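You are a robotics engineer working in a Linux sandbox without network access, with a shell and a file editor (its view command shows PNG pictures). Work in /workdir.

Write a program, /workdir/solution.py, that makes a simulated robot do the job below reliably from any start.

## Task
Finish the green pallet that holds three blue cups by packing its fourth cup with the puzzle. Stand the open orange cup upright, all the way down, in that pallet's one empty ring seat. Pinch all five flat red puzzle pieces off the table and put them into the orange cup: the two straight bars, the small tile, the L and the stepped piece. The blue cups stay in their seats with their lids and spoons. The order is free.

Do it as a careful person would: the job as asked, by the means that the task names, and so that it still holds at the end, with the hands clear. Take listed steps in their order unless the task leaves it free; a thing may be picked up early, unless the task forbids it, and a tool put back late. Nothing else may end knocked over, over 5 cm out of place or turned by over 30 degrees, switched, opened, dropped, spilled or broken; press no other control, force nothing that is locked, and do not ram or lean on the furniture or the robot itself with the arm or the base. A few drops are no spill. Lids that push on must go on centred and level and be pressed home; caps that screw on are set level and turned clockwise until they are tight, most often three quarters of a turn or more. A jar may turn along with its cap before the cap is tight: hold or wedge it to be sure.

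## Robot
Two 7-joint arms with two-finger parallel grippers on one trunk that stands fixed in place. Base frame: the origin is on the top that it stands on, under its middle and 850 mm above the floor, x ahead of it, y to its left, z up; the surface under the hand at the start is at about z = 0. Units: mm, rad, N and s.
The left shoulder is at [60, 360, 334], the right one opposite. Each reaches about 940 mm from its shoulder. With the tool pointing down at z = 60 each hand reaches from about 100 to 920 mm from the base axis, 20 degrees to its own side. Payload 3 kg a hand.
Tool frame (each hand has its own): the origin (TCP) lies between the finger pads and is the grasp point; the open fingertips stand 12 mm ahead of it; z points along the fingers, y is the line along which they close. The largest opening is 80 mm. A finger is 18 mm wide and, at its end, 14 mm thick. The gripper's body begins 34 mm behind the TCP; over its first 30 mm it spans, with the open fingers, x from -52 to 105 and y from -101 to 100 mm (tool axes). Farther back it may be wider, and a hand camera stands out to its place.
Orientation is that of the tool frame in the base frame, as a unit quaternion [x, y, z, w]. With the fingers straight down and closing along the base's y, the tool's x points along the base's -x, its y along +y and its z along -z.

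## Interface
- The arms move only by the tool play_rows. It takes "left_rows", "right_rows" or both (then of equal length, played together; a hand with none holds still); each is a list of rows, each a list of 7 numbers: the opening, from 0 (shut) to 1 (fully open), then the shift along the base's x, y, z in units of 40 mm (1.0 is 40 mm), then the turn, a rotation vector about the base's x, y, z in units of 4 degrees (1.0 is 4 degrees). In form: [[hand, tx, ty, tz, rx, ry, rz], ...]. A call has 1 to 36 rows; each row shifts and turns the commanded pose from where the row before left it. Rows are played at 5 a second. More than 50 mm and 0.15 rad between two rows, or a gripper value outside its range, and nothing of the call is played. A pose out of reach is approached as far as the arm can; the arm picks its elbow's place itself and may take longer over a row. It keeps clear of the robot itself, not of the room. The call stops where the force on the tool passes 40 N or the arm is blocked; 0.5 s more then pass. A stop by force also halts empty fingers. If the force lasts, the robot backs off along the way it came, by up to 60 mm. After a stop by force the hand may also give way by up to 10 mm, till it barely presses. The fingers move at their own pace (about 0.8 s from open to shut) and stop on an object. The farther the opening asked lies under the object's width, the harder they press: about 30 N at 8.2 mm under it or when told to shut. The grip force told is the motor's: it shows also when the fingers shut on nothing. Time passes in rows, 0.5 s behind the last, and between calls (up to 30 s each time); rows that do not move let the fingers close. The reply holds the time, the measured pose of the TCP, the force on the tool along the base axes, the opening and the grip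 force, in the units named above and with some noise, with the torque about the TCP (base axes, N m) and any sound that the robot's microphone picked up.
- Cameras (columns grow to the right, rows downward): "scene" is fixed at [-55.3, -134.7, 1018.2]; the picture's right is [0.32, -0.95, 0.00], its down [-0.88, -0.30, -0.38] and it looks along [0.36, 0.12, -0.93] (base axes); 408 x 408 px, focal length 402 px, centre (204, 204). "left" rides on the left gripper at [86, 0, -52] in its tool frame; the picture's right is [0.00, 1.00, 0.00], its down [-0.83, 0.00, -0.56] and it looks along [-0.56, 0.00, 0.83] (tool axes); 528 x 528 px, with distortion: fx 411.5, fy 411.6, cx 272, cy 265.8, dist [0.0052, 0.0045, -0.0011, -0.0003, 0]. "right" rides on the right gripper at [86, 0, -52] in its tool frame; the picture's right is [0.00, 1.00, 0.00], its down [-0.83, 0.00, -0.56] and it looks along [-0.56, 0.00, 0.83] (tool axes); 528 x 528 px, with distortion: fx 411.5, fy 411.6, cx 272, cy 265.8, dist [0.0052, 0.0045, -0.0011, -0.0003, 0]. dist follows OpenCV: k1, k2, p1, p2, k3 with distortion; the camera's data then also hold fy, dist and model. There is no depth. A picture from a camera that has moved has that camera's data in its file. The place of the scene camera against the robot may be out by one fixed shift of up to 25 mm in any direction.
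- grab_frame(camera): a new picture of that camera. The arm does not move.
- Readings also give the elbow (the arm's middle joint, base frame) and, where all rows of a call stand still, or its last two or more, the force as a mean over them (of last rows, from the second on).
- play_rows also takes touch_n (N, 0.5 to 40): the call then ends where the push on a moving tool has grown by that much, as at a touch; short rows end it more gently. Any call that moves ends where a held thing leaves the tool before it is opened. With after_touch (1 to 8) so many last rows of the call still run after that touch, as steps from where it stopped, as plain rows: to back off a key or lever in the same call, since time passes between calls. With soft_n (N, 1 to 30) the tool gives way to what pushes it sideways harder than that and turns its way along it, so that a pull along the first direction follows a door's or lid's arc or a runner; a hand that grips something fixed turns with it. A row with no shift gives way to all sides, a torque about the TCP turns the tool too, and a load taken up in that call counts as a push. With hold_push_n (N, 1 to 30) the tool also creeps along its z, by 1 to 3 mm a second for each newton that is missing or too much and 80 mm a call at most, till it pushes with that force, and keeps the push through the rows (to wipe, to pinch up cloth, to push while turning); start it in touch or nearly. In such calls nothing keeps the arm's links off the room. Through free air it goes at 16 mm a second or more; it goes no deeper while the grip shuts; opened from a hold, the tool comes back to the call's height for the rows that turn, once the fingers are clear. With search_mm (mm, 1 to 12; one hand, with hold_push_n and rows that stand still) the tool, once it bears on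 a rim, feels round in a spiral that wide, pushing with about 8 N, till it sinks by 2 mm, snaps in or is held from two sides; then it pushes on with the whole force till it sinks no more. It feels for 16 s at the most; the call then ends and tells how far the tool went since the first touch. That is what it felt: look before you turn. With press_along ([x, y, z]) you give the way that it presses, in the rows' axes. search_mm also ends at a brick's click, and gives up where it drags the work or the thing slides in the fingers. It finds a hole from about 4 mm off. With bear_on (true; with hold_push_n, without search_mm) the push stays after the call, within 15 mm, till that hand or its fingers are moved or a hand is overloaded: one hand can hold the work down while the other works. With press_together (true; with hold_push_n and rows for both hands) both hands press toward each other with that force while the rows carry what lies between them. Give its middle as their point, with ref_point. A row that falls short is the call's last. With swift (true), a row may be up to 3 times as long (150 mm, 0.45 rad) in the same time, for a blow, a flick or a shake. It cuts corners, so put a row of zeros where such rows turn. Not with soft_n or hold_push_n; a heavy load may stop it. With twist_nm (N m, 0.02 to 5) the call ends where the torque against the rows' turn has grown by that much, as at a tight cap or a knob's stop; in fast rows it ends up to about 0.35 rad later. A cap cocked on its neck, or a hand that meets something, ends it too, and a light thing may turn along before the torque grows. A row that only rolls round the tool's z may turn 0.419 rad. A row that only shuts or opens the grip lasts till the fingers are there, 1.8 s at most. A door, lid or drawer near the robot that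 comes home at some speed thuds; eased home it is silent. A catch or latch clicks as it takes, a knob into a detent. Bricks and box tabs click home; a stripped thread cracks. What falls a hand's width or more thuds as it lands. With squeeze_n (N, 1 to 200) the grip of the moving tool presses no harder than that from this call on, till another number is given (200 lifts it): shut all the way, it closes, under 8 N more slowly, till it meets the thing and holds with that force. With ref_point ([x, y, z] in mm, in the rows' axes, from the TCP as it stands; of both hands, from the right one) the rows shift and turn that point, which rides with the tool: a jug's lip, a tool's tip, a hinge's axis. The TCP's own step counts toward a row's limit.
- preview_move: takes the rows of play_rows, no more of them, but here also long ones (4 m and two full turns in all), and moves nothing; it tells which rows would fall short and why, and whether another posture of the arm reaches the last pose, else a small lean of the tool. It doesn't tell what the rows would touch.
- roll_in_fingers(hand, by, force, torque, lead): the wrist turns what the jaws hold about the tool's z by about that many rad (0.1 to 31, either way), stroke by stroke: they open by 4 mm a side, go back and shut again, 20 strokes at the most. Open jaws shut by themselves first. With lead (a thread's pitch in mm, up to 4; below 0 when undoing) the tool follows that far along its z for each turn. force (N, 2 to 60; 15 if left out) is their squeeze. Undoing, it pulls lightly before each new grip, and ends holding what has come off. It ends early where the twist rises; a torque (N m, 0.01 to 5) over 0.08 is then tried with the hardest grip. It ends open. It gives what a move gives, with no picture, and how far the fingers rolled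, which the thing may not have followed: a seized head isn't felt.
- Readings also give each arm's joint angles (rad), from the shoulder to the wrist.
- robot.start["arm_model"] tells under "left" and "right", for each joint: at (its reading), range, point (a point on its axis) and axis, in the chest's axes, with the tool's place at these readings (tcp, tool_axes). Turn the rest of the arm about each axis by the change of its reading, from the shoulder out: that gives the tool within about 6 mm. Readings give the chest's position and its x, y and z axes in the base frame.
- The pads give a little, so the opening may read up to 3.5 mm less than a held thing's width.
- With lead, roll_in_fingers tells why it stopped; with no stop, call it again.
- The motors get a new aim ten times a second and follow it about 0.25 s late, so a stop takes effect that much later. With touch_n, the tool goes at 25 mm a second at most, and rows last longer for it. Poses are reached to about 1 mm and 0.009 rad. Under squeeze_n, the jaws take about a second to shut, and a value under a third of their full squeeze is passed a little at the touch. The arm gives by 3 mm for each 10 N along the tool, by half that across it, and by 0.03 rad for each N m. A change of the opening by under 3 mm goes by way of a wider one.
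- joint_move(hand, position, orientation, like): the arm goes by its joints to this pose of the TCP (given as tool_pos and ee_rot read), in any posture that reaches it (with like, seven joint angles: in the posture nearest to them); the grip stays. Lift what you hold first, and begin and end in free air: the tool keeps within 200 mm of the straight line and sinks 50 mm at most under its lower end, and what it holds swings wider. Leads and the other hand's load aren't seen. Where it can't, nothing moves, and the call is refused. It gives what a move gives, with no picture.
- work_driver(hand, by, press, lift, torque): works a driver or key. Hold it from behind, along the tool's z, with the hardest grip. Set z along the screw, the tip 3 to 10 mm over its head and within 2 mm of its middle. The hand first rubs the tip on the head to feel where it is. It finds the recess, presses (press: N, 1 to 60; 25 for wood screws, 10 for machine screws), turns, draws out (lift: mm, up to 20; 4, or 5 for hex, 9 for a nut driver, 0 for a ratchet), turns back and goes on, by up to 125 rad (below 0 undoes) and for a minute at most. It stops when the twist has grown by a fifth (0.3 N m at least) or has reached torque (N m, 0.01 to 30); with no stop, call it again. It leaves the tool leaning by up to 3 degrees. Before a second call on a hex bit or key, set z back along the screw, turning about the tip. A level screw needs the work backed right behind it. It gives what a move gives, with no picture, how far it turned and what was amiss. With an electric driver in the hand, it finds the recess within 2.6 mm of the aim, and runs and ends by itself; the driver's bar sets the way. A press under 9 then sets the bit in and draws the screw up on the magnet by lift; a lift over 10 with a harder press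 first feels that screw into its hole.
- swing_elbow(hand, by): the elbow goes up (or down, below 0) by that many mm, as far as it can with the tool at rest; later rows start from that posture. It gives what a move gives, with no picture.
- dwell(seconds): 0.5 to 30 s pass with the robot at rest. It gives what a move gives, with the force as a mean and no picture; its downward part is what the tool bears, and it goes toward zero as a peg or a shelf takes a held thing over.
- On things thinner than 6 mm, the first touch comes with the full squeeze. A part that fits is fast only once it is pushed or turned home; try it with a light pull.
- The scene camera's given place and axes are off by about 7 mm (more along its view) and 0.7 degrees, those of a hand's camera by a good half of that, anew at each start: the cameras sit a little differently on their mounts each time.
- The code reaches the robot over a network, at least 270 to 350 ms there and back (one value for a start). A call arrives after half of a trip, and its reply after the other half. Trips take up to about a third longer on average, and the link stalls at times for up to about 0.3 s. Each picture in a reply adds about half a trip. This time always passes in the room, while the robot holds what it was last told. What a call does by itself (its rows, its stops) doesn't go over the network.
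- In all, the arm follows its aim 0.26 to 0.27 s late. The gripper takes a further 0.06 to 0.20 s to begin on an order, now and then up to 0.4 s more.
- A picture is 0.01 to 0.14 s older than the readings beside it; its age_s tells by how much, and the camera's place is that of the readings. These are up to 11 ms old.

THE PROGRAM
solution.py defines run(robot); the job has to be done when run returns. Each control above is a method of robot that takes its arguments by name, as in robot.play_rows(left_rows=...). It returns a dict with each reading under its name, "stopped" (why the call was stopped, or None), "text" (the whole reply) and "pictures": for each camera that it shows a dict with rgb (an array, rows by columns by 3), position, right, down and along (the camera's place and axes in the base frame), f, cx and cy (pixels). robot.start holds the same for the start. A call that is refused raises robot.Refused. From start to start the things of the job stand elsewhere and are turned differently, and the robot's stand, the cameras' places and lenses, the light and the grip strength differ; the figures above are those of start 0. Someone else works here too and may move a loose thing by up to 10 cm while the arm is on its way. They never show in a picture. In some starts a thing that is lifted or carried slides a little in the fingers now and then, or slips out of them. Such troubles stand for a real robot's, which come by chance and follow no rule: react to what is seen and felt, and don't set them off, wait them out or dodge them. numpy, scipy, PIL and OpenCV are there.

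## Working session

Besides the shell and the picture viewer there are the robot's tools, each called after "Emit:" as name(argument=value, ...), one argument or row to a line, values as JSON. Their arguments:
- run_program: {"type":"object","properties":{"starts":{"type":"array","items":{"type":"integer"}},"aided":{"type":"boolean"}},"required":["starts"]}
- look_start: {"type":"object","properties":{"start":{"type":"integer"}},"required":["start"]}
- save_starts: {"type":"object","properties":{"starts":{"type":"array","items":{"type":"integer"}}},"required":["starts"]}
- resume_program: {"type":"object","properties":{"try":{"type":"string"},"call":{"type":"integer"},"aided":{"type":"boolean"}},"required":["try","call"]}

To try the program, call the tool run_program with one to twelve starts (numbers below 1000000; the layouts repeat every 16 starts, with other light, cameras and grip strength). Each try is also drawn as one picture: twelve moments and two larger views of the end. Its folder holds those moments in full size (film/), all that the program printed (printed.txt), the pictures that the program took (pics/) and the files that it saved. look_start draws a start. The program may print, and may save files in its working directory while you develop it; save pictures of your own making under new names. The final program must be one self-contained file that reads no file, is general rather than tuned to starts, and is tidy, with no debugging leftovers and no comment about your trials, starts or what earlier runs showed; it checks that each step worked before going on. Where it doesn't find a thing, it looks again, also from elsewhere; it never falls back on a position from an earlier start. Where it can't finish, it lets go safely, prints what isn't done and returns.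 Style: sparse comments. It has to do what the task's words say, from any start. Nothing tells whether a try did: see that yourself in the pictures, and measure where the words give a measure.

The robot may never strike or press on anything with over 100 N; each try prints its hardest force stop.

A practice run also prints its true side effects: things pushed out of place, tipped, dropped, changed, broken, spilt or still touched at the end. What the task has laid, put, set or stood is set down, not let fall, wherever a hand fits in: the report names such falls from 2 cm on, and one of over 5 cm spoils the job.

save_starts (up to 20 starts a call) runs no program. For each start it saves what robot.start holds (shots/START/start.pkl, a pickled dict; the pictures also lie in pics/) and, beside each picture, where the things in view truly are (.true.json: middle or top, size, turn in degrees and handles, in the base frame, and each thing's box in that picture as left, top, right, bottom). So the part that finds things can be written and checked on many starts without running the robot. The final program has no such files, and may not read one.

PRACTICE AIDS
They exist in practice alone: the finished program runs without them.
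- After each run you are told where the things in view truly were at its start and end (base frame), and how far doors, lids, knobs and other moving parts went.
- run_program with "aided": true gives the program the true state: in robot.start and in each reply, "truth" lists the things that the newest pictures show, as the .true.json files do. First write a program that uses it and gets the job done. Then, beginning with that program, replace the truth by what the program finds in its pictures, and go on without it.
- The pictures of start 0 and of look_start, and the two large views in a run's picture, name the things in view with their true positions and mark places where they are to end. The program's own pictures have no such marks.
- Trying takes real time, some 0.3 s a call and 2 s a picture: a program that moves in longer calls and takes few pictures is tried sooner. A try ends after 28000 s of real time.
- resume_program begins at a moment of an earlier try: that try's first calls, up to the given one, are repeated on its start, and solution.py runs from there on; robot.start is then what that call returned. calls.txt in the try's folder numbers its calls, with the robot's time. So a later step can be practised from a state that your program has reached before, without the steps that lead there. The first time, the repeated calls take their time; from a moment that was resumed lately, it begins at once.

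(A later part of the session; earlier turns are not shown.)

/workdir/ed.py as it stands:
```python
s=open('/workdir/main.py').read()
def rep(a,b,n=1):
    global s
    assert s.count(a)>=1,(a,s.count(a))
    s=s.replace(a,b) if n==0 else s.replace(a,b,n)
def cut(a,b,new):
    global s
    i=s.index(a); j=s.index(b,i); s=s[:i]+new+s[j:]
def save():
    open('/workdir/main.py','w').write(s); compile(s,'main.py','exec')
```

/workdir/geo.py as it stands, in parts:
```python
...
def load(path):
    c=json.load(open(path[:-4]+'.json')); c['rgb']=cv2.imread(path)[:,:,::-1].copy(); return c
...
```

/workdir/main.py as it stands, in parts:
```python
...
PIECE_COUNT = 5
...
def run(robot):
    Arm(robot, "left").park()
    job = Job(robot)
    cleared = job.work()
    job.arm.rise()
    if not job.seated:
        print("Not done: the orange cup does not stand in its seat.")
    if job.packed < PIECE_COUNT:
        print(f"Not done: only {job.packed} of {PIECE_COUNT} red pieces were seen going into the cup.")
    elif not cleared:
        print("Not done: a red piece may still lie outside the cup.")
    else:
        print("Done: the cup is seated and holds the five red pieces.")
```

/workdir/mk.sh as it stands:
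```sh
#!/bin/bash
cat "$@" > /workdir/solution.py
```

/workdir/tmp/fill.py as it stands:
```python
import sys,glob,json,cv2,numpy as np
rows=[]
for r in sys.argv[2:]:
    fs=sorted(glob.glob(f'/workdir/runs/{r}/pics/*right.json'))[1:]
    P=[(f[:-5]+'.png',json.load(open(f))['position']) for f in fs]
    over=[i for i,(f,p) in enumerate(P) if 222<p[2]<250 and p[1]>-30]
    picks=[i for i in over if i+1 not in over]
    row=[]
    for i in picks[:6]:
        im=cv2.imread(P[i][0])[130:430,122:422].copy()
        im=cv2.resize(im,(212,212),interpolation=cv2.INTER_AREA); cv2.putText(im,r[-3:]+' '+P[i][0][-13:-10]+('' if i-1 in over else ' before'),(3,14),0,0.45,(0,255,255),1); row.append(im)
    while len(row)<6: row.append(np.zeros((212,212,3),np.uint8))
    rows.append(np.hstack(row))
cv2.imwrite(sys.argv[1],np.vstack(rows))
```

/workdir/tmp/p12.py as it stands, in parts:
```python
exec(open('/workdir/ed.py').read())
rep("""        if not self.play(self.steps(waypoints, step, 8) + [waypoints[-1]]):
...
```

View /workdir/tmp/m.png

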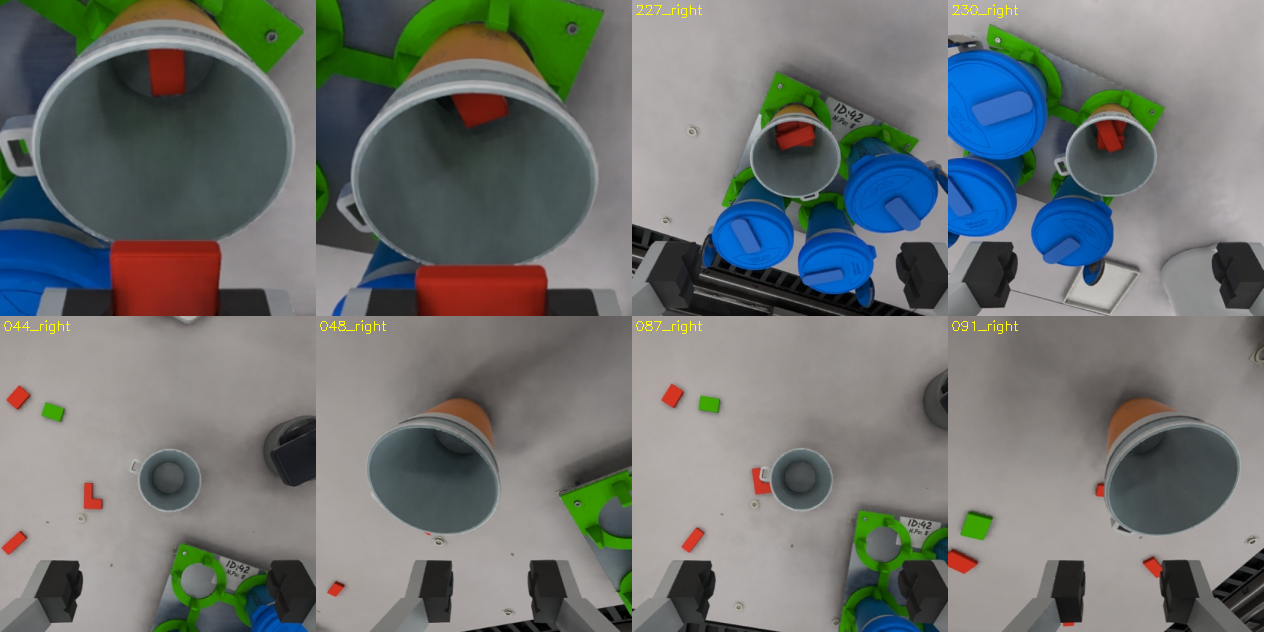

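```bash
cd /workdir; cat > tmp/p13.py <<'EOF'
exec(open('/workdir/ed.py').read())
rep('''    if job.packed < PIECE_COUNT:
        print(f"Not done: only {job.packed} of {PIECE_COUNT} red pieces were seen going into the cup.")
    elif not cleared:
        print("Not done: a red piece may still lie outside the cup.")
''','''    if not cleared:
        print(f"Not done: red pieces may still lie outside the cup; {job.packed} were seen going in.")
    elif job.packed < PIECE_COUNT:
        print(f"Not confirmed: only {job.packed} of {PIECE_COUNT} red pieces were seen going into the cup, "
              "though none shows outside it.")
''')
save()
EOF
python3 tmp/p13.py; ./mk.sh main.py; cp main.py tmp/main_v031.py; diff tmp/main_v030.py solution.py
```

```text
1504,1507c1504,1508
<     if job.packed < PIECE_COUNT:
<         print(f"Not done: only {job.packed} of {PIECE_COUNT} red pieces were seen going into the cup.")
<     elif not cleared:
<         print("Not done: a red piece may still lie outside the cup.")
---
>     if not cleared:
>         print(f"Not done: red pieces may still lie outside the cup; {job.packed} were seen going in.")
>     elif job.packed < PIECE_COUNT:
>         print(f"Not confirmed: only {job.packed} of {PIECE_COUNT} red pieces were seen going into the cup, "
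>               "though none shows outside it.")
```

Emit:
run_program(
  starts=[824,825,826,827,828,829,830,831,832,833,836,837],
)

```text
start 824: the program ran to its end; ended at 365 s after 147 calls; force stops 0; side effects: none; picture: runs/031_start824/film.png
truly, at the start (base frame, mm): cup middle [340.0, -17.0, 48.0], turned -20.0 degrees; loaded pallet front right seat top [398.0, 140.0, 27.0], turned -90.0 degrees; L-shaped puzzle piece middle [527.0, -392.0, 3.0], turned -143.0 degrees; stepped puzzle piece middle [398.0, -217.0, 3.0], turned 116.0 degrees; puzzle tile middle [393.0, -402.0, 3.0], turned -134.0 degrees; puzzle bar middle [444.0, -333.0, 3.0], turned 169.0 degrees; puzzle bar middle [530.0, -289.0, 3.0], turned -86.0 degrees; coffee spoon middle [541.0, 102.0, 92.0], turned -66.0 degrees; lid stopper middle [500.0, 130.0, 131.0], turned to 0.0 degrees (shut 0.0, open 80.0); cup lid middle [515.0, 143.0, 119.0], turned -54.0 degrees; suction tool middle [525.0, -608.0, 60.0], turned -152.0 degrees; cup middle [517.0, 134.0, 75.0], turned -54.0 degrees; cup pallet middle [250.0, -605.0, 25.0], turned -90.0 degrees; cup lid middle [510.0, 248.0, 119.0], turned 74.0 degrees; cup lid middle [395.0, 244.0, 119.0], turned 141.0 degrees; lid stopper middle [404.0, 263.0, 131.0], turned to 0.0 degrees (shut 0.0, open 80.0)
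truly, at the end (base frame, mm): cup middle [404.0, 147.0, 75.0], turned 48.0 degrees; loaded pallet front right seat top [398.0, 140.0, 27.0], turned -90.0 degrees; L-shaped puzzle piece middle [402.0, 143.0, 53.0], turned -88.0 degrees; stepped puzzle piece middle [397.0, 141.0, 46.0], turned 157.0 degrees; puzzle tile middle [397.0, 136.0, 59.0], turned -68.0 degrees; puzzle bar middle [398.0, 141.0, 40.0], turned -138.0 degrees; puzzle bar middle [398.0, 139.0, 34.0], turned -49.0 degrees; lid stopper middle [500.0, 130.0, 131.0], turned to 0.0 degrees (shut 0.0, open 80.0); cup lid middle [515.0, 143.0, 119.0], turned -54.0 degrees; cup lid middle [395.0, 244.0, 119.0], turned 141.0 degrees; lid stopper middle [404.0, 263.0, 131.0], turned to 0.0 degrees (shut 0.0, open 80.0); coffee spoon middle [541.0, 102.0, 92.0], turned -62.0 degrees; lid stopper middle [523.0, 235.0, 131.0], turned to 0.0 degrees (shut 0.0, open 80.0); cup lid middle [510.0, 248.0, 119.0], turned 74.0 degrees; coffee spoon middle [360.0, 277.0, 92.0], turned 133.0 degrees; cup middle [517.0, 134.0, 75.0], turned -54.0 degrees
truly, parts that move: lid stopper turns from 0 (shut) to 80 (open) degrees: 0 at the start, 0 to 0 on the way, 0 at the end; lid stopper turns from 0 (shut) to 80 (open) degrees: 0 at the start, 0 to 0 on the way, 0 at the end; lid stopper turns from 0 (shut) to 80 (open) degrees: 0 at the start, 0 to 0 on the way, 0 at the end; lid stopper turns from 0 (shut) to 80 (open) degrees: 0 at the start, 0 to 0 on the way, 0 at the end
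Done: the cup is seated and holds the five red pieces.

start 825: the program ran to its end; ended at 464 s after 186 calls; force stops 0; side effects: none; picture: runs/031_start825/film.png
truly, at the start (base frame, mm): cup middle [229.0, -54.0, 48.0], turned 108.0 degrees; L-shaped puzzle piece middle [373.0, -283.0, 3.0], turned 161.0 degrees; stepped puzzle piece middle [542.0, -425.0, 3.0], turned -176.0 degrees; puzzle tile middle [346.0, -601.0, 3.0], turned -127.0 degrees; puzzle bar middle [446.0, -88.0, 3.0], turned 119.0 degrees; puzzle bar middle [384.0, -208.0, 3.0], turned -29.0 degrees; coffee spoon middle [509.0, 102.0, 92.0], turned -66.0 degrees; lid stopper middle [468.0, 130.0, 131.0], turned to 0.0 degrees (shut 0.0, open 80.0); cup lid middle [483.0, 143.0, 119.0], turned -54.0 degrees; cup middle [485.0, 134.0, 75.0], turned -54.0 degrees; cup pallet middle [423.0, 194.0, 25.0], turned -90.0 degrees; suction tool middle [475.0, -608.0, 60.0], turned -152.0 degrees; cup middle [359.0, 252.0, 75.0], turned 141.0 degrees; cup pallet middle [200.0, -605.0, 25.0], turned -90.0 degrees
truly, at the end (base frame, mm): cup middle [371.0, 146.0, 75.0], turned 43.0 degrees; loaded pallet front right seat top [366.0, 141.0, 27.0], turned -90.0 degrees; L-shaped puzzle piece middle [367.0, 140.0, 48.0], turned -120.0 degrees; stepped puzzle piece middle [360.0, 147.0, 49.0], turned -112.0 degrees; puzzle tile middle [357.0, 144.0, 55.0], turned -18.0 degrees; puzzle bar middle [364.0, 139.0, 34.0], turned 135.0 degrees; puzzle bar middle [361.0, 145.0, 64.0], turned -12.0 degrees; lid stopper middle [468.0, 130.0, 131.0], turned to 0.0 degrees (shut 0.0, open 80.0); cup lid middle [483.0, 143.0, 119.0], turned -54.0 degrees; cup lid middle [363.0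, 244.0, 119.0], turned 141.0 degrees; lid stopper middle [372.0, 263.0, 131.0], turned to 0.0 degrees (shut 0.0, open 80.0); coffee spoon middle [509.0, 102.0, 92.0], turned -62.0 degrees; lid stopper middle [491.0, 235.0, 131.0], turned to 0.0 degrees (shut 0.0, open 80.0); cup lid middle [478.0, 248.0, 119.0], turned 74.0 degrees; coffee spoon middle [328.0, 277.0, 92.0], turned 133.0 degrees; cup middle [485.0, 134.0, 75.0], turned -54.0 degrees
truly, parts that move: lid stopper turns from 0 (shut) to 80 (open) degrees: 0 at the start, 0 to 0 on the way, 0 at the end; lid stopper turns from 0 (shut) to 80 (open) degrees: 0 at the start, 0 to 0 on the way, 0 at the end; lid stopper turns from 0 (shut) to 80 (open) degrees: 0 at the start, 0 to 0 on the way, 0 at the end; lid stopper turns from 0 (shut) to 80 (open) degrees: 0 at the start, 0 to 0 on the way, 0 at the end
Setback: the piece is not squarely between the fingers
Done: the cup is seated and holds the five red pieces.

start 826: the program ran to its end; ended at 695 s after 273 calls; force stops 0; side effects: none; picture: runs/031_start826/film.png
truly, at the start (base frame, mm): cup middle [278.0, -89.0, 48.0], turned -159.0 degrees; loaded pallet front right seat top [453.0, 127.0, 27.0], turned -90.0 degrees; L-shaped puzzle piece middle [569.0, -245.0, 3.0], turned 57.0 degrees; stepped puzzle piece middle [516.0, -327.0, 3.0], turned 12.0 degrees; puzzle tile middle [285.0, -359.0, 3.0], turned -11.0 degrees; puzzle bar middle [513.0, -166.0, 3.0], turned 61.0 degrees; puzzle bar middle [508.0, -402.0, 3.0], turned -86.0 degrees; lid stopper middle [555.0, 117.0, 131.0], turned to 0.0 degrees (shut 0.0, open 80.0); coffee spoon middle [596.0, 89.0, 92.0], turned -66.0 degrees; cup lid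 middle [570.0, 130.0, 119.0], turned -54.0 degrees; suction tool middle [525.0, -558.0, 60.0], turned -152.0 degrees; cup middle [572.0, 121.0, 75.0], turned -54.0 degrees; lid stopper middle [578.0, 222.0, 131.0], turned to 0.0 degrees (shut 0.0, open 80.0); cup lid middle [565.0, 235.0, 119.0], turned 74.0 degrees; cup lid middle [450.0, 231.0, 119.0], turned 141.0 degrees; lid stopper middle [459.0, 250.0, 131.0], turned to 0.0 degrees (shut 0.0, open 80.0)
truly, at the end (base frame, mm): cup middle [460.0, 134.0, 75.0], turned 46.0 degrees; loaded pallet front right seat top [453.0, 128.0, 27.0], turned -90.0 degrees; L-shaped puzzle piece middle [455.0, 126.0, 44.0], turned 111.0 degrees; puzzle tile middle [462.0, 135.0, 73.0], turned 40.0 degrees; puzzle bar middle [451.0, 121.0, 82.0], turned 85.0 degrees; puzzle bar middle [455.0, 140.0, 51.0], turned 5.0 degrees; lid stopper middle [555.0, 117.0, 131.0], turned to 0.0 degrees (shut 0.0, open 80.0); cup lid middle [570.0, 130.0, 119.0], turned -54.0 degrees; cup lid middle [450.0, 231.0, 119.0], turned 141.0 degrees; lid stopper middle [459.0, 250.0, 131.0], turned to 0.0 degrees (shut 0.0, open 80.0); coffee spoon middle [596.0, 89.0, 92.0], turned -62.0 degrees; lid stopper middle [578.0, 222.0, 131.0], turned to 0.0 degrees (shut 0.0, open 80.0); cup lid middle [565.0, 235.0, 119.0], turned 74.0 degrees; coffee spoon middle [415.0, 264.0, 92.0], turned 133.0 degrees; cup middle [572.0, 121.0, 75.0], turned -54.0 degrees; cup middle [446.0, 239.0, 75.0], turned 141.0 degrees
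truly, parts that move: lid stopper turns from 0 (shut) to 80 (open) degrees: 0 at the start, 0 to 0 on the way, 0 at the end; lid stopper turns from 0 (shut) to 80 (open) degrees: 0 at the start, 0 to 0 on the way, 0 at the end; lid stopper turns from 0 (shut) to 80 (open) degrees: 0 at the start, 0 to 0 on the way, 0 at the end; lid stopper turns from 0 (shut) to 80 (open) degrees: 0 at the start, 0 to 0 on the way, 0 at the end
Setback: a move ended early (stopped in row 20 (right hand): the held thing left the tool; the commanded pose is now the measured one)
Setback: the piece slipped out as it was lifted
Setback: the bar is not where it was
Setback: a move ended early (stopped in row 8 (right hand): the held thing left the tool; the commanded pose is now the measured one)
Setback: the piece slipped out as it was lifted
Done: the cup is seated and holds the five red pieces.

start 827: the program ran to its end; ended at 585 s after 230 calls; force stops 0; side effects: none; picture: runs/031_start827/film.png
truly, at the start (base frame, mm): cup middle [342.0, -169.0, 48.0], turned 88.0 degrees; loaded pallet front right seat top [453.0, 121.0, 27.0], turned -90.0 degrees; L-shaped puzzle piece middle [509.0, -158.0, 3.0], turned 4.0 degrees; stepped puzzle piece middle [664.0, -660.0, -5.0], turned -86.0 degrees; puzzle tile middle [255.0, -285.0, 3.0], turned -101.0 degrees; puzzle bar middle [420.0, -249.0, 3.0], turned -49.0 degrees; puzzle bar middle [556.0, -374.0, 3.0], turned 124.0 degrees; suction tool middle [525.0, -558.0, 60.0], turned -152.0 degrees; lid stopper middle [555.0, 111.0, 131.0], turned to 0.0 degrees (shut 0.0, open 80.0); cup pallet middle [250.0, -555.0, 25.0], turned -90.0 degrees; coffee spoon middle [596.0, 83.0, 92.0], turned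 -66.0 degrees; cup lid middle [570.0, 124.0, 119.0], turned -54.0 degrees; cup middle [572.0, 115.0, 75.0], turned -54.0 degrees; lid stopper middle [578.0, 216.0, 131.0], turned to 0.0 degrees (shut 0.0, open 80.0); cup lid middle [450.0, 225.0, 119.0], turned 141.0 degrees; lid stopper middle [459.0, 244.0, 131.0], turned to 0.0 degrees (shut 0.0, open 80.0)
truly, at the end (base frame, mm): cup middle [459.0, 129.0, 75.0], turned 48.0 degrees; loaded pallet front right seat top [453.0, 121.0, 27.0], turned -90.0 degrees; L-shaped puzzle piece middle [460.0, 119.0, 46.0], turned 82.0 degrees; stepped puzzle piece middle [452.0, 130.0, 67.0], turned 9.0 degrees; puzzle tile middle [442.0, 126.0, 58.0], turned -108.0 degrees; puzzle bar middle [445.0, 117.0, 46.0], turned -68.0 degrees; puzzle bar middle [449.0, 126.0, 53.0], turned 154.0 degrees; lid stopper middle [555.0, 111.0, 131.0], turned to 0.0 degrees (shut 0.0, open 80.0); cup lid middle [570.0, 124.0, 119.0], turned -54.0 degrees; cup lid middle [450.0, 225.0, 119.0], turned 141.0 degrees; lid stopper middle [459.0, 244.0, 131.0], turned to 0.0 degrees (shut 0.0, open 80.0); coffee spoon middle [596.0, 83.0, 92.0], turned -62.0 degrees; lid stopper middle [578.0, 216.0, 131.0], turned to 0.0 degrees (shut 0.0, open 80.0); cup lid middle [565.0, 229.0, 119.0], turned 74.0 degrees; coffee spoon middle [415.0, 258.0, 92.0], turned 133.0 degrees; cup middle [572.0, 115.0, 75.0], turned -54.0 degrees
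truly, parts that move: lid stopper turns from 0 (shut) to 80 (open) degrees: 0 at the start, 0 to 0 on the way, 0 at the end; lid stopper turns from 0 (shut) to 80 (open) degrees: 0 at the start, 0 to 0 on the way, 0 at the end; lid stopper turns from 0 (shut) to 80 (open) degrees: 0 at the start, 0 to 0 on the way, 0 at the end; lid stopper turns from 0 (shut) to 80 (open) degrees: 0 at the start, 0 to 0 on the way, 0 at the end
Setback: a move ended early (stopped in row 4 (right hand): the held thing left the tool; the commanded pose is now the measured one)
Setback: the fingers touched something above the piece's foot
Done: the cup is seated and holds the five red pieces.

start 828: the program ran to its end; ended at 368 s after 152 calls; force stops 0; side effects: none; picture: runs/031_start828/film.png
truly, at the start (base frame, mm): cup middle [307.0, 7.0, 48.0], turned 158.0 degrees; loaded pallet front right seat top [347.0, 140.0, 27.0], turned -90.0 degrees; L-shaped puzzle piece middle [291.0, -445.0, 3.0], turned 41.0 degrees; stepped puzzle piece middle [540.0, -466.0, 3.0], turned -148.0 degrees; puzzle tile middle [287.0, -173.0, 3.0], turned -75.0 degrees; puzzle bar middle [278.0, -252.0, 3.0], turned 100.0 degrees; puzzle bar middle [492.0, -181.0, 3.0], turned 109.0 degrees; coffee spoon middle [490.0, 102.0, 92.0], turned -66.0 degrees; cup lid middle [464.0, 143.0, 119.0], turned -54.0 degrees; cup middle [466.0, 134.0, 75.0], turned -54.0 degrees; suction tool middle [524.0, -608.0, 60.0], turned -152.0 degrees; cup pallet middle [404.0, 194.0, 25.0], turned -90.0 degrees; cup lid middle [345.0, 244.0, 119.0], turned 141.0 degrees; cup pallet middle [250.0, -605.0, 25.0], turned -90.0 degrees
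truly, at the end (base frame, mm): cup middle [351.0, 145.0, 75.0], turned 44.0 degrees; loaded pallet front right seat top [347.0, 140.0, 27.0], turned -90.0 degrees; L-shaped puzzle piece middle [345.0, 139.0, 58.0], turned 119.0 degrees; stepped puzzle piece middle [345.0, 138.0, 52.0], turned -79.0 degrees; puzzle tile middle [342.0, 142.0, 46.0], turned -61.0 degrees; puzzle bar middle [345.0, 140.0, 34.0], turned 146.0 degrees; lid stopper middle [449.0, 129.0, 131.0], turned to 0.0 degrees (shut 0.0, open 80.0); cup lid middle [464.0, 143.0, 119.0], turned -54.0 degrees; cup lid middle [344.0, 244.0, 119.0], turned 141.0 degrees; lid stopper middle [353.0, 263.0, 131.0], turned to 0.0 degrees (shut 0.0, open 80.0); coffee spoon middle [489.0, 102.0, 92.0], turned -62.0 degrees; lid stopper middle [472.0, 235.0, 131.0], turned to 0.0 degrees (shut 0.0, open 80.0); cup lid middle [459.0, 248.0, 119.0], turned 74.0 degrees; coffee spoon middle [309.0, 277.0, 92.0], turned 133.0 degrees; cup middle [466.0, 134.0, 75.0], turned -54.0 degrees; cup middle [340.0, 252.0, 75.0], turned 141.0 degrees
truly, parts that move: lid stopper turns from 0 (shut) to 80 (open) degrees: 0 at the start, 0 to 0 on the way, 0 at the end; lid stopper turns from 0 (shut) to 80 (open) degrees: 0 at the start, 0 to 0 on the way, 0 at the end; lid stopper turns from 0 (shut) to 80 (open) degrees: 0 at the start, 0 to 0 on the way, 0 at the end; lid stopper turns from 0 (shut) to 80 (open) degrees: 0 at the start, 0 to 0 on the way, 0 at the end
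Done: the cup is seated and holds the five red pieces.

start 829: the program ran to its end; ended at 351 s after 148 calls; force stops 0; side effects: none; picture: runs/031_start829/film.png
truly, at the start (base frame, mm): cup middle [278.0, -65.0, 48.0], turned -92.0 degrees; loaded pallet front right seat top [403.0, 91.0, 27.0], turned -90.0 degrees; L-shaped puzzle piece middle [329.0, -321.0, 3.0], turned 64.0 degrees; stepped puzzle piece middle [470.0, -405.0, 3.0], turned -172.0 degrees; puzzle tile middle [528.0, -280.0, 3.0], turned -156.0 degrees; puzzle bar middle [381.0, -296.0, 3.0], turned 89.0 degrees; puzzle bar middle [455.0, -474.0, 3.0], turned -67.0 degrees; lid stopper middle [505.0, 81.0, 131.0], turned to 0.0 degrees (shut 0.0, open 80.0); coffee spoon middle [546.0, 53.0, 92.0], turned -66.0 degrees; cup lid middle [520.0, 94.0, 119.0], turned -54.0 degrees; cup middle [522.0, 85.0, 75.0], turned -54.0 degrees; lid stopper middle [528.0, 186.0, 131.0], turned to 0.0 degrees (shut 0.0, open 80.0); suction tool middle [475.0, -608.0, 60.0], turned -152.0 degrees; cup lid middle [515.0, 199.0, 119.0], turned 74.0 degrees; cup lid middle [400.0, 195.0, 119.0], turned 141.0 degrees; lid stopper middle [409.0, 214.0, 131.0], turned to 0.0 degrees (shut 0.0, open 80.0)
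truly, at the end (base frame, mm): cup middle [410.0, 85.0, 75.0], turned -47.0 degrees; loaded pallet front right seat top [403.0, 91.0, 27.0], turned -90.0 degrees; L-shaped puzzle piece middle [399.0, 87.0, 56.0], turned 92.0 degrees; stepped puzzle piece middle [399.0, 96.0, 44.0], turned -92.0 degrees; puzzle tile middle [400.0, 86.0, 49.0], turned -110.0 degrees; puzzle bar middle [413.0, 92.0, 40.0], turned 96.0 degrees; puzzle bar middle [399.0, 88.0, 62.0], turned 46.0 degrees; lid stopper middle [505.0, 81.0, 131.0], turned to 0.0 degrees (shut 0.0, open 80.0); cup lid middle [520.0, 94.0, 119.0], turned -54.0 degrees; cup lid middle [400.0, 195.0, 119.0], turned 141.0 degrees; lid stopper middle [409.0, 214.0, 131.0], turned to 0.0 degrees (shut 0.0, open 80.0); coffee spoon middle [546.0, 53.0, 92.0], turned -62.0 degrees; lid stopper middle [528.0, 186.0, 131.0], turned to 0.0 degrees (shut 0.0, open 80.0); cup lid middle [515.0, 199.0, 119.0], turned 74.0 degrees; coffee spoon middle [365.0, 228.0, 92.0], turned 133.0 degrees; cup middle [522.0, 85.0, 75.0], turned -54.0 degrees
truly, parts that move: lid stopper turns from 0 (shut) to 80 (open) degrees: 0 at the start, 0 to 0 on the way, 0 at the end; lid stopper turns from 0 (shut) to 80 (open) degrees: 0 at the start, 0 to 0 on the way, 0 at the end; lid stopper turns from 0 (shut) to 80 (open) degrees: 0 at the start, 0 to 0 on the way, 0 at the end; lid stopper turns from 0 (shut) to 80 (open) degrees: 0 at the start, 0 to 0 on the way, 0 at the end
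Done: the cup is seated and holds the five red pieces.

start 830: the program ran to its end; ended at 432 s after 175 calls; force stops 0; side effects: none; picture: runs/031_start830/film.png
truly, at the start (base frame, mm): cup middle [392.0, 98.0, 48.0], turned 74.0 degrees; loaded pallet front right seat top [453.0, 233.0, 27.0], turned -90.0 degrees; L-shaped puzzle piece middle [186.0, -181.0, 3.0], turned 94.0 degrees; stepped puzzle piece middle [338.0, -107.0, 3.0], turned -39.0 degrees; puzzle tile middle [450.0, -156.0, 3.0], turned -36.0 degrees; puzzle bar middle [604.0, -430.0, 3.0], turned 137.0 degrees; puzzle bar middle [452.0, -381.0, 3.0], turned -79.0 degrees; suction tool middle [525.0, -558.0, 60.0], turned -152.0 degrees; lid stopper middle [555.0, 223.0, 131.0], turned to 0.0 degrees (shut 0.0, open 80.0); coffee spoon middle [596.0, 195.0, 92.0], turned -66.0 degrees; cup lid middle [570.0, 236.0, 119.0], turned -54.0 degrees; cup middle [572.0, 227.0, 75.0], turned -54.0 degrees; lid stopper middle [578.0, 328.0, 131.0], turned to 0.0 degrees (shut 0.0, open 80.0); cup lid middle [565.0, 341.0, 119.0], turned 74.0 degrees; cup lid middle [450.0, 337.0, 119.0], turned 141.0 degrees; cup middle [569.0, 349.0, 75.0], turned 74.0 degrees
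truly, at the end (base frame, mm): cup middle [459.0, 240.0, 75.0], turned 44.0 degrees; loaded pallet front right seat top [453.0, 234.0, 27.0], turned -90.0 degrees; L-shaped puzzle piece middle [453.0, 234.0, 53.0], turned 95.0 degrees; stepped puzzle piece middle [457.0, 233.0, 59.0], turned 175.0 degrees; puzzle tile middle [454.0, 234.0, 34.0], turned -18.0 degrees; puzzle bar middle [456.0, 235.0, 46.0], turned -176.0 degrees; puzzle bar middle [454.0, 232.0, 40.0], turned -73.0 degrees; lid stopper middle [555.0, 223.0, 131.0], turned to 0.0 degrees (shut 0.0, open 80.0); cup lid middle [570.0, 236.0, 119.0], turned -54.0 degrees; cup lid middle [450.0, 337.0, 119.0], turned 141.0 degrees; lid stopper middle [459.0, 356.0, 131.0], turned to 0.0 degrees (shut 0.0, open 80.0); coffee spoon middle [596.0, 195.0, 92.0], turned -62.0 degrees; lid stopper middle [578.0, 328.0, 131.0], turned to 0.0 degrees (shut 0.0, open 80.0); cup lid middle [565.0, 341.0, 119.0], turned 74.0 degrees; coffee spoon middle [415.0, 370.0, 92.0], turned 133.0 degrees; cup middle [572.0, 227.0, 75.0], turned -54.0 degrees
truly, parts that move: lid stopper turns from 0 (shut) to 80 (open) degrees: 0 at the start, 0 to 0 on the way, 0 at the end; lid stopper turns from 0 (shut) to 80 (open) degrees: 0 at the start, 0 to 0 on the way, 0 at the end; lid stopper turns from 0 (shut) to 80 (open) degrees: 0 at the start, 0 to 0 on the way, 0 at the end; lid stopper turns from 0 (shut) to 80 (open) degrees: 0 at the start, 0 to 0 on the way, 0 at the end
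Setback: a move ended early (stopped in row 19 (right hand): the held thing left the tool; the commanded pose is now the measured one)
Done: the cup is seated and holds the five red pieces.

start 831: the program ran to its end; ended at 994 s after 420 calls; force stops 0; side effects: none; picture: runs/031_start831/film.png
truly, at the start (base frame, mm): cup middle [280.0, -95.0, 48.0], turned -159.0 degrees; loaded pallet front right seat top [453.0, 71.0, 27.0], turned -90.0 degrees; L-shaped puzzle piece middle [409.0, -346.0, 3.0], turned 63.0 degrees; stepped puzzle piece middle [430.0, -719.0, 41.0], turned 166.0 degrees; puzzle tile middle [594.0, -556.0, 3.0], turned 57.0 degrees; puzzle bar middle [576.0, -265.0, 3.0], turned -92.0 degrees; puzzle bar middle [470.0, -307.0, 3.0], turned 24.0 degrees; lid stopper middle [555.0, 61.0, 131.0], turned to 0.0 degrees (shut 0.0, open 80.0); coffee spoon middle [596.0, 33.0, 92.0], turned -66.0 degrees; cup lid middle [570.0, 74.0, 119.0], turned -54.0 degrees; lid stopper middle [578.0, 166.0, 131.0], turned to 0.0 degrees (shut 0.0, open 80.0); cup middle [572.0, 65.0, 75.0], turned -54.0 degrees; cup lid middle [565.0, 179.0, 119.0], turned 74.0 degrees; cup lid middle [450.0, 175.0, 119.0], turned 141.0 degrees; lid stopper middle [459.0, 194.0, 131.0], turned to 0.0 degrees (shut 0.0, open 80.0); cup middle [569.0, 187.0, 75.0], turned 74.0 degrees
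truly, at the end (base frame, mm): cup middle [460.0, 77.0, 75.0], turned 45.0 degrees; loaded pallet front right seat top [453.0, 72.0, 27.0], turned -90.0 degrees; L-shaped puzzle piece middle [453.0, 70.0, 44.0], turned 117.0 degrees; stepped puzzle piece middle [458.0, 70.0, 55.0], turned -110.0 degrees; puzzle tile middle [462.0, 67.0, 59.0], turned 149.0 degrees; puzzle bar middle [458.0, 70.0, 49.0], turned -54.0 degrees; puzzle bar middle [453.0, 72.0, 34.0], turned 56.0 degrees; lid stopper middle [555.0, 61.0, 131.0], turned to 0.0 degrees (shut 0.0, open 80.0); cup lid middle [570.0, 74.0, 119.0], turned -54.0 degrees; cup lid middle [450.0, 175.0, 119.0], turned 141.0 degrees; lid stopper middle [459.0, 194.0, 131.0], turned to 0.0 degrees (shut 0.0, open 80.0); coffee spoon middle [596.0, 33.0, 92.0], turned -62.0 degrees; lid stopper middle [578.0, 166.0, 131.0], turned to 0.0 degrees (shut 0.0, open 80.0); cup lid middle [565.0, 179.0, 119.0], turned 74.0 degrees; coffee spoon middle [415.0, 208.0, 92.0], turned 133.0 degrees; cup middle [572.0, 65.0, 75.0], turned -54.0 degrees
truly, parts that move: lid stopper turns from 0 (shut) to 80 (open) degrees: 0 at the start, 0 to 0 on the way, 0 at the end; lid stopper turns from 0 (shut) to 80 (open) degrees: 0 at the start, 0 to 0 on the way, 0 at the end; lid stopper turns from 0 (shut) to 80 (open) degrees: 0 at the start, 0 to 0 on the way, 0 at the end; lid stopper turns from 0 (shut) to 80 (open) degrees: 0 at the start, 0 to 0 on the way, 0 at the end
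Setback: a move ended early (stopped in row 8 (right hand): the held thing left the tool; the commanded pose is now the measured one)
Setback: a move ended early (stopped in row 23 (right hand): the held thing left the tool; the commanded pose is now the measured one)
Setback: the piece is not squarely between the fingers
Setback: a move ended early (stopped in row 11 (right hand): the held thing left the tool; the commanded pose is now the measured one)
Setback: a move ended early (stopped in row 10 (right hand): the held thing left the tool; the commanded pose is now the measured one)
Done: the cup is seated and holds the five red pieces.

start 832: the program ran to its end; ended at 349 s after 145 calls; force stops 0; side effects: none; picture: runs/031_start832/film.png
truly, at the start (base frame, mm): cup middle [215.0, -57.0, 48.0], turned -48.0 degrees; loaded pallet front right seat top [239.0, 119.0, 27.0], turned -45.0 degrees; L-shaped puzzle piece middle [339.0, -80.0, 3.0], turned 62.0 degrees; stepped puzzle piece middle [397.0, -428.0, 3.0], turned -162.0 degrees; puzzle tile middle [378.0, -284.0, 3.0], turned -159.0 degrees; puzzle bar middle [497.0, -67.0, 3.0], turned -164.0 degrees; puzzle bar middle [562.0, -218.0, 3.0], turned -25.0 degrees; lid stopper middle [318.0, 183.0, 131.0], turned to 0.0 degrees (shut 0.0, open 80.0); cup lid middle [320.0, 204.0, 119.0], turned -9.0 degrees; cup pallet middle [569.0, -498.0, 25.0], turned -45.0 degrees; puzzle tile middle [336.0, -237.0, 3.0], turned -45.0 degrees; lid stopper middle [260.0, 275.0, 131.0], turned to 0.0 degrees (shut 0.0, open 80.0); cup lid middle [242.0, 275.0, 119.0], turned 119.0 degrees; suction tool middle [766.0, -306.0, 60.0], turned -107.0 degrees; cup lid middle [163.0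, 191.0, 119.0], turned -174.0 degrees
truly, at the end (base frame, mm): cup middle [238.0, 129.0, 75.0], turned 91.0 degrees; loaded pallet front right seat top [239.0, 119.0, 27.0], turned -45.0 degrees; L-shaped puzzle piece middle [237.0, 119.0, 48.0], turned 81.0 degrees; stepped puzzle piece middle [230.0, 125.0, 52.0], turned -87.0 degrees; puzzle tile middle [229.0, 124.0, 58.0], turned -109.0 degrees; puzzle bar middle [238.0, 120.0, 34.0], turned -145.0 degrees; puzzle bar middle [239.0, 117.0, 40.0], turned 21.0 degrees; lid stopper middle [318.0, 184.0, 131.0], turned to 0.0 degrees (shut 0.0, open 80.0); cup lid middle [320.0, 204.0, 119.0], turned -9.0 degrees; cup lid middle [163.0, 191.0, 119.0], turned -174.0 degrees; lid stopper middle [157.0, 210.0, 131.0], turned to 0.0 degrees (shut 0.0, open 80.0); coffee spoon middle [366.0, 193.0, 92.0], turned -17.0 degrees; lid stopper middle [260.0, 275.0, 131.0], turned to 0.0 degrees (shut 0.0, open 80.0); coffee spoon middle [115.0, 189.0, 92.0], turned 178.0 degrees; cup lid middle [242.0, 275.0, 119.0], turned 119.0 degrees; cup middle [327.0, 199.0, 75.0], turned -9.0 degrees
truly, parts that move: lid stopper turns from 0 (shut) to 80 (open) degrees: 0 at the start, 0 to 0 on the way, 0 at the end; lid stopper turns from 0 (shut) to 80 (open) degrees: 0 at the start, 0 to 0 on the way, 0 at the end; lid stopper turns from 0 (shut) to 80 (open) degrees: 0 at the start, 0 to 0 on the way, 0 at the end; lid stopper turns from 0 (shut) to 80 (open) degrees: 0 at the start, 0 to 0 on the way, 0 at the end; lid stopper turns from 0 (shut) to 80 (open) degrees: 0 at the start, 0 to 0 on the way, 0 at the end
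Done: the cup is seated and holds the five red pieces.

start 833: the program ran to its end; ended at 375 s after 153 calls; force stops 0; side effects: none; picture: runs/031_start833/film.png
truly, at the start (base frame, mm): cup middle [349.0, -34.0, 48.0], turned -4.0 degrees; loaded pallet front right seat top [453.0, 221.0, 27.0], turned -90.0 degrees; L-shaped puzzle piece middle [198.0, -124.0, 3.0], turned -86.0 degrees; stepped puzzle piece middle [248.0, -298.0, 3.0], turned -54.0 degrees; puzzle tile middle [540.0, -478.0, 3.0], turned 108.0 degrees; puzzle bar middle [573.0, -398.0, 3.0], turned -155.0 degrees; puzzle bar middle [445.0, -175.0, 3.0], turned 85.0 degrees; suction tool middle [525.0, -608.0, 60.0], turned -152.0 degrees; cup pallet middle [250.0, -605.0, 25.0], turned -90.0 degrees; lid stopper middle [555.0, 211.0, 131.0], turned to 0.0 degrees (shut 0.0, open 80.0); coffee spoon middle [596.0, 183.0, 92.0], turned -66.0 degrees; cup lid middle [570.0, 224.0, 119.0], turned -54.0 degrees; cup middle [572.0, 215.0, 75.0], turned -54.0 degrees
truly, at the end (base frame, mm): cup middle [459.0, 228.0, 75.0], turned 41.0 degrees; loaded pallet front right seat top [453.0, 222.0, 27.0], turned -90.0 degrees; L-shaped puzzle piece middle [457.0, 225.0, 58.0], turned -93.0 degrees; stepped puzzle piece middle [452.0, 222.0, 46.0], turned -20.0 degrees; puzzle tile middle [452.0, 225.0, 52.0], turned 159.0 degrees; puzzle bar middle [452.0, 222.0, 40.0], turned -103.0 degrees; puzzle bar middle [453.0, 222.0, 34.0], turned 131.0 degrees; lid stopper middle [555.0, 211.0, 131.0], turned to 0.0 degrees (shut 0.0, open 80.0); cup lid middle [570.0, 224.0, 119.0], turned -54.0 degrees; cup lid middle [450.0, 325.0, 119.0], turned 141.0 degrees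; lid stopper middle [459.0, 344.0, 131.0], turned to 0.0 degrees (shut 0.0, open 80.0); coffee spoon middle [596.0, 183.0, 92.0], turned -62.0 degrees; lid stopper middle [578.0, 316.0, 131.0], turned to 0.0 degrees (shut 0.0, open 80.0); cup lid middle [565.0, 329.0, 119.0], turned 74.0 degrees; coffee spoon middle [415.0, 358.0, 92.0], turned 133.0 degrees; cup middle [572.0, 215.0, 75.0], turned -54.0 degrees
truly, parts that move: lid stopper turns from 0 (shut) to 80 (open) degrees: 0 at the start, 0 to 0 on the way, 0 at the end; lid stopper turns from 0 (shut) to 80 (open) degrees: 0 at the start, 0 to 0 on the way, 0 at the end; lid stopper turns from 0 (shut) to 80 (open) degrees: 0 at the start, 0 to 0 on the way, 0 at the end; lid stopper turns from 0 (shut) to 80 (open) degrees: 0 at the start, 0 to 0 on the way, 0 at the end
Done: the cup is seated and holds the five red pieces.

start 836: the program ran to its end; ended at 376 s after 146 calls; force stops 0; side effects: none; picture: runs/031_start836/film.png
truly, at the start (base frame, mm): cup middle [440.0, -63.0, 48.0], turned -7.0 degrees; loaded pallet front right seat top [453.0, 86.0, 27.0], turned -90.0 degrees; L-shaped puzzle piece middle [261.0, -169.0, 3.0], turned -32.0 degrees; stepped puzzle piece middle [626.0, -584.0, 3.0], turned -177.0 degrees; puzzle tile middle [244.0, -458.0, 3.0], turned 41.0 degrees; puzzle bar middle [465.0, -547.0, 3.0], turned -165.0 degrees; puzzle bar middle [535.0, -541.0, 3.0], turned 70.0 degrees; lid stopper middle [555.0, 75.0, 131.0], turned to 0.0 degrees (shut 0.0, open 80.0); coffee spoon middle [596.0, 48.0, 92.0], turned -66.0 degrees; cup lid middle [570.0, 89.0, 119.0], turned -54.0 degrees; cup middle [572.0, 80.0, 75.0], turned -54.0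 degrees; lid stopper middle [578.0, 181.0, 131.0], turned to 0.0 degrees (shut 0.0, open 80.0); cup pallet middle [250.0, -605.0, 25.0], turned -90.0 degrees; cup lid middle [451.0, 190.0, 119.0], turned 141.0 degrees; lid stopper middle [459.0, 209.0, 131.0], turned to 0.0 degrees (shut 0.0, open 80.0); cup lid middle [565.0, 194.0, 119.0], turned 74.0 degrees
truly, at the end (base frame, mm): cup middle [459.0, 93.0, 75.0], turned 44.0 degrees; loaded pallet front right seat top [453.0, 86.0, 27.0], turned -90.0 degrees; L-shaped puzzle piece middle [453.0, 88.0, 52.0], turned -12.0 degrees; stepped puzzle piece middle [453.0, 89.0, 40.0], turned -140.0 degrees; puzzle tile middle [452.0, 93.0, 46.0], turned 112.0 degrees; puzzle bar middle [453.0, 87.0, 34.0], turned -99.0 degrees; puzzle bar middle [451.0, 92.0, 58.0], turned 154.0 degrees; lid stopper middle [555.0, 75.0, 131.0], turned to 0.0 degrees (shut 0.0, open 80.0); cup lid middle [570.0, 89.0, 119.0], turned -54.0 degrees; cup lid middle [451.0, 190.0, 119.0], turned 141.0 degrees; lid stopper middle [459.0, 209.0, 131.0], turned to 0.0 degrees (shut 0.0, open 80.0); coffee spoon middle [596.0, 48.0, 92.0], turned -62.0 degrees; lid stopper middle [578.0, 181.0, 131.0], turned to 0.0 degrees (shut 0.0, open 80.0); cup lid middle [565.0, 194.0, 119.0], turned 74.0 degrees; coffee spoon middle [415.0, 223.0, 92.0], turned 133.0 degrees; cup middle [572.0, 80.0, 75.0], turned -54.0 degrees
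truly, parts that move: lid stopper turns from 0 (shut) to 80 (open) degrees: 0 at the start, 0 to 0 on the way, 0 at the end; lid stopper turns from 0 (shut) to 80 (open) degrees: 0 at the start, 0 to 0 on the way, 0 at the end; lid stopper turns from 0 (shut) to 80 (open) degrees: 0 at the start, 0 to 0 on the way, 0 at the end; lid stopper turns from 0 (shut) to 80 (open) degrees: 0 at the start, 0 to 0 on the way, 0 at the end
Done: the cup is seated and holds the five red pieces.

start 837: the program ran to its end; ended at 360 s after 148 calls; force stops 0; side effects: none; picture: runs/031_start837/film.png
truly, at the start (base frame, mm): cup middle [310.0, -30.0, 48.0], turned -52.0 degrees; loaded pallet front right seat top [330.0, 190.0, 27.0], turned -90.0 degrees; L-shaped puzzle piece middle [195.0, -303.0, 3.0], turned 13.0 degrees; stepped puzzle piece middle [254.0, -134.0, 3.0], turned -53.0 degrees; puzzle tile middle [110.0, -195.0, 3.0], turned 175.0 degrees; puzzle bar middle [624.0, -163.0, 3.0], turned -114.0 degrees; puzzle bar middle [361.0, -306.0, 3.0], turned -106.0 degrees; lid stopper middle [455.0, 285.0, 131.0], turned to 0.0 degrees (shut 0.0, open 80.0); cup lid middle [442.0, 298.0, 119.0], turned 74.0 degrees; cup lid middle [447.0, 193.0, 119.0], turned -54.0 degrees; lid stopper middle [432.0, 179.0, 131.0], turned to 0.0 degrees (shut 0.0, open 80.0); coffee spoon middle [473.0, 152.0, 92.0], turned -66.0 degrees; rail carriage middle [774.0, 560.0, 164.0], slid to 0.0 (shut 0.0, open 300.0); cup middle [449.0, 184.0, 75.0], turned -54.0 degrees; lid stopper middle [336.0, 313.0, 131.0], turned to 0.0 degrees (shut 0.0, open 80.0); cup lid middle [328.0, 294.0, 119.0], turned 141.0 degrees
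truly, at the end (base frame, mm): cup middle [338.0, 185.0, 75.0], turned -42.0 degrees; loaded pallet front right seat top [330.0, 190.0, 27.0], turned -90.0 degrees; L-shaped puzzle piece middle [331.0, 190.0, 52.0], turned 60.0 degrees; stepped puzzle piece middle [330.0, 190.0, 40.0], turned -47.0 degrees; puzzle tile middle [331.0, 194.0, 58.0], turned 164.0 degrees; puzzle bar middle [329.0, 188.0, 46.0], turned -66.0 degrees; lid stopper middle [432.0, 179.0, 131.0], turned to 0.0 degrees (shut 0.0, open 80.0); cup lid middle [447.0, 193.0, 119.0], turned -54.0 degrees; cup lid middle [328.0, 294.0, 119.0], turned 141.0 degrees; lid stopper middle [336.0, 313.0, 131.0], turned to 0.0 degrees (shut 0.0, open 80.0); coffee spoon middle [473.0, 152.0, 92.0], turned -62.0 degrees; lid stopper middle [455.0, 285.0, 131.0], turned to 0.0 degrees (shut 0.0, open 80.0); cup lid middle [442.0, 298.0, 119.0], turned 74.0 degrees; coffee spoon middle [292.0, 327.0, 92.0], turned 133.0 degrees; cup middle [449.0, 184.0, 75.0], turned -54.0 degrees; cup middle [323.0, 302.0, 75.0], turned 141.0 degrees
truly, parts that move: lid stopper turns from 0 (shut) to 80 (open) degrees: 0 at the start, 0 to 0 on the way, 0 at the end; lid stopper turns from 0 (shut) to 80 (open) degrees: 0 at the start, 0 to 0 on the way, 0 at the end; rail carriage slides from 0 (shut) to 300 (open) mm: 0 at the start, 0 to 0 on the way, 0 at the end; lid stopper turns from 0 (shut) to 80 (open) degrees: 0 at the start, 0 to 0 on the way, 0 at the end; lid stopper turns from 0 (shut) to 80 (open) degrees: 0 at the start, 0 to 0 on the way, 0 at the end
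Done: the cup is seated and holds the five red pieces.
```

```bash
cd /workdir; python3 tmp/fill.py tmp/m2.png 031_start826 031_start828 031_start837; python3 - <<'EOF'
import glob,json,numpy as np
for r in (826,827,830,831):
    fs=sorted(glob.glob(f'/workdir/runs/031_start{r}/pics/*right.json'))
    print(r,' '.join(f"{f.split('/')[-1][:3]}{tuple(int(v) for v in json.load(open(f))['position'])}".replace(' ','') for f in fs if json.load(open(f))['position'][2]<335))
EOF
cat runs/031_start831/printed.txt | cut -c1-120; cmp solution.py runs/031_start831/solution.py && echo same
```

```text
826 040(411,79,303) 049(384,-101,209) 087(632,-116,307) 094(474,-80,173) 100(271,-41,161) 112(410,80,304) 120(452,-98,208) 125(525,62,198) 132(349,97,327) 134(483,22,327) 138(440,-342,116) 147(470,-241,116) 151(524,-330,116) 159(482,34,238) 163(481,33,237) 166(514,-489,116) 174(524,77,237) 179(525,79,238) 182(238,-342,143) 214(413,-345,89) 221(409,59,240) 226(413,68,238) 229(405,-234,116) 238(302,-414,143) 246(493,46,238) 250(494,44,238) 274(395,-255,88) 281(447,42,238) 286(448,40,239) 310(348,98,328) 312(483,24,327)
827 040(410,73,302) 049(363,-275,210) 056(399,38,198) 064(347,90,327) 066(481,15,327) 070(413,-173,115) 079(374,64,237) 084(372,63,238) 087(475,-315,114) 096(535,101,236) 101(536,101,236) 106(505,-304,115) 114(368,142,238) 119(368,142,237) 122(252,-295,155) 130(475,39,238) 135(476,39,237) 140(582,-664,111) 173(556,-647,80) 198(575,-531,313) 202(532,-744,313) 232(595,-664,125) 240(432,41,236) 245(435,46,237) 267(347,91,328) 269(481,17,327)
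830 039(400,158,295) 048(439,3,209) 055(457,137,198) 063(352,194,326) 065(493,133,326) 069(520,-206,114) 078(533,206,238) 083(535,206,237) 086(470,-465,115) 095(509,169,238) 099(510,168,239) 103(539,-341,87) 113(370,262,238) 117(371,262,239) 121(197,-218,153) 130(455,135,238) 134(455,134,238) 138(412,-165,116) 171(425,108,131) 179(536,222,238) 183(538,222,237) 207(351,193,327) 209(493,133,327)
831 040(407,24,301) 049(384,-106,209) 056(356,47,199) 064(345,47,326) 066(475,-35,325) 070(392,-343,115) 079(412,-5,240) 084(413,-6,237) 088(369,-437,114) 097(492,-20,238) 101(492,-21,237) 105(572,-353,115) 113(512,6,238) 118(513,6,239) 122(600,-553,158) 133(428,-593,121) 143(353,76,238) 147(350,76,237) 174(593,-547,158) 207(604,-93,117) 237(755,-98,124) 268(530,-71,313) 272(667,-242,315) 302(520,-70,312) 306(656,-241,314) 337(516,-74,316) 341(655,-240,314) 371(584,-76,112) 400(518,-74,313) 404(654,-242,315) 434(757,-101,109) 441(529,30,237) 445(532,29,239) 467(345,45,328) 469(477,-33,326)
Setback: a move ended early (stopped in row 8 (right hand): the held thing left the tool; the commanded pose is now the 
Setback: a move ended early (stopped in row 23 (right hand): the held thing left the tool; the commanded pose is now the
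Setback: the piece is not squarely between the fingers
Setback: a move ended early (stopped in row 11 (right hand): the held thing left the tool; the commanded pose is now the
Setback: a move ended early (stopped in row 10 (right hand): the held thing left the tool; the commanded pose is now the
Done: the cup is seated and holds the five red pieces.
same
```

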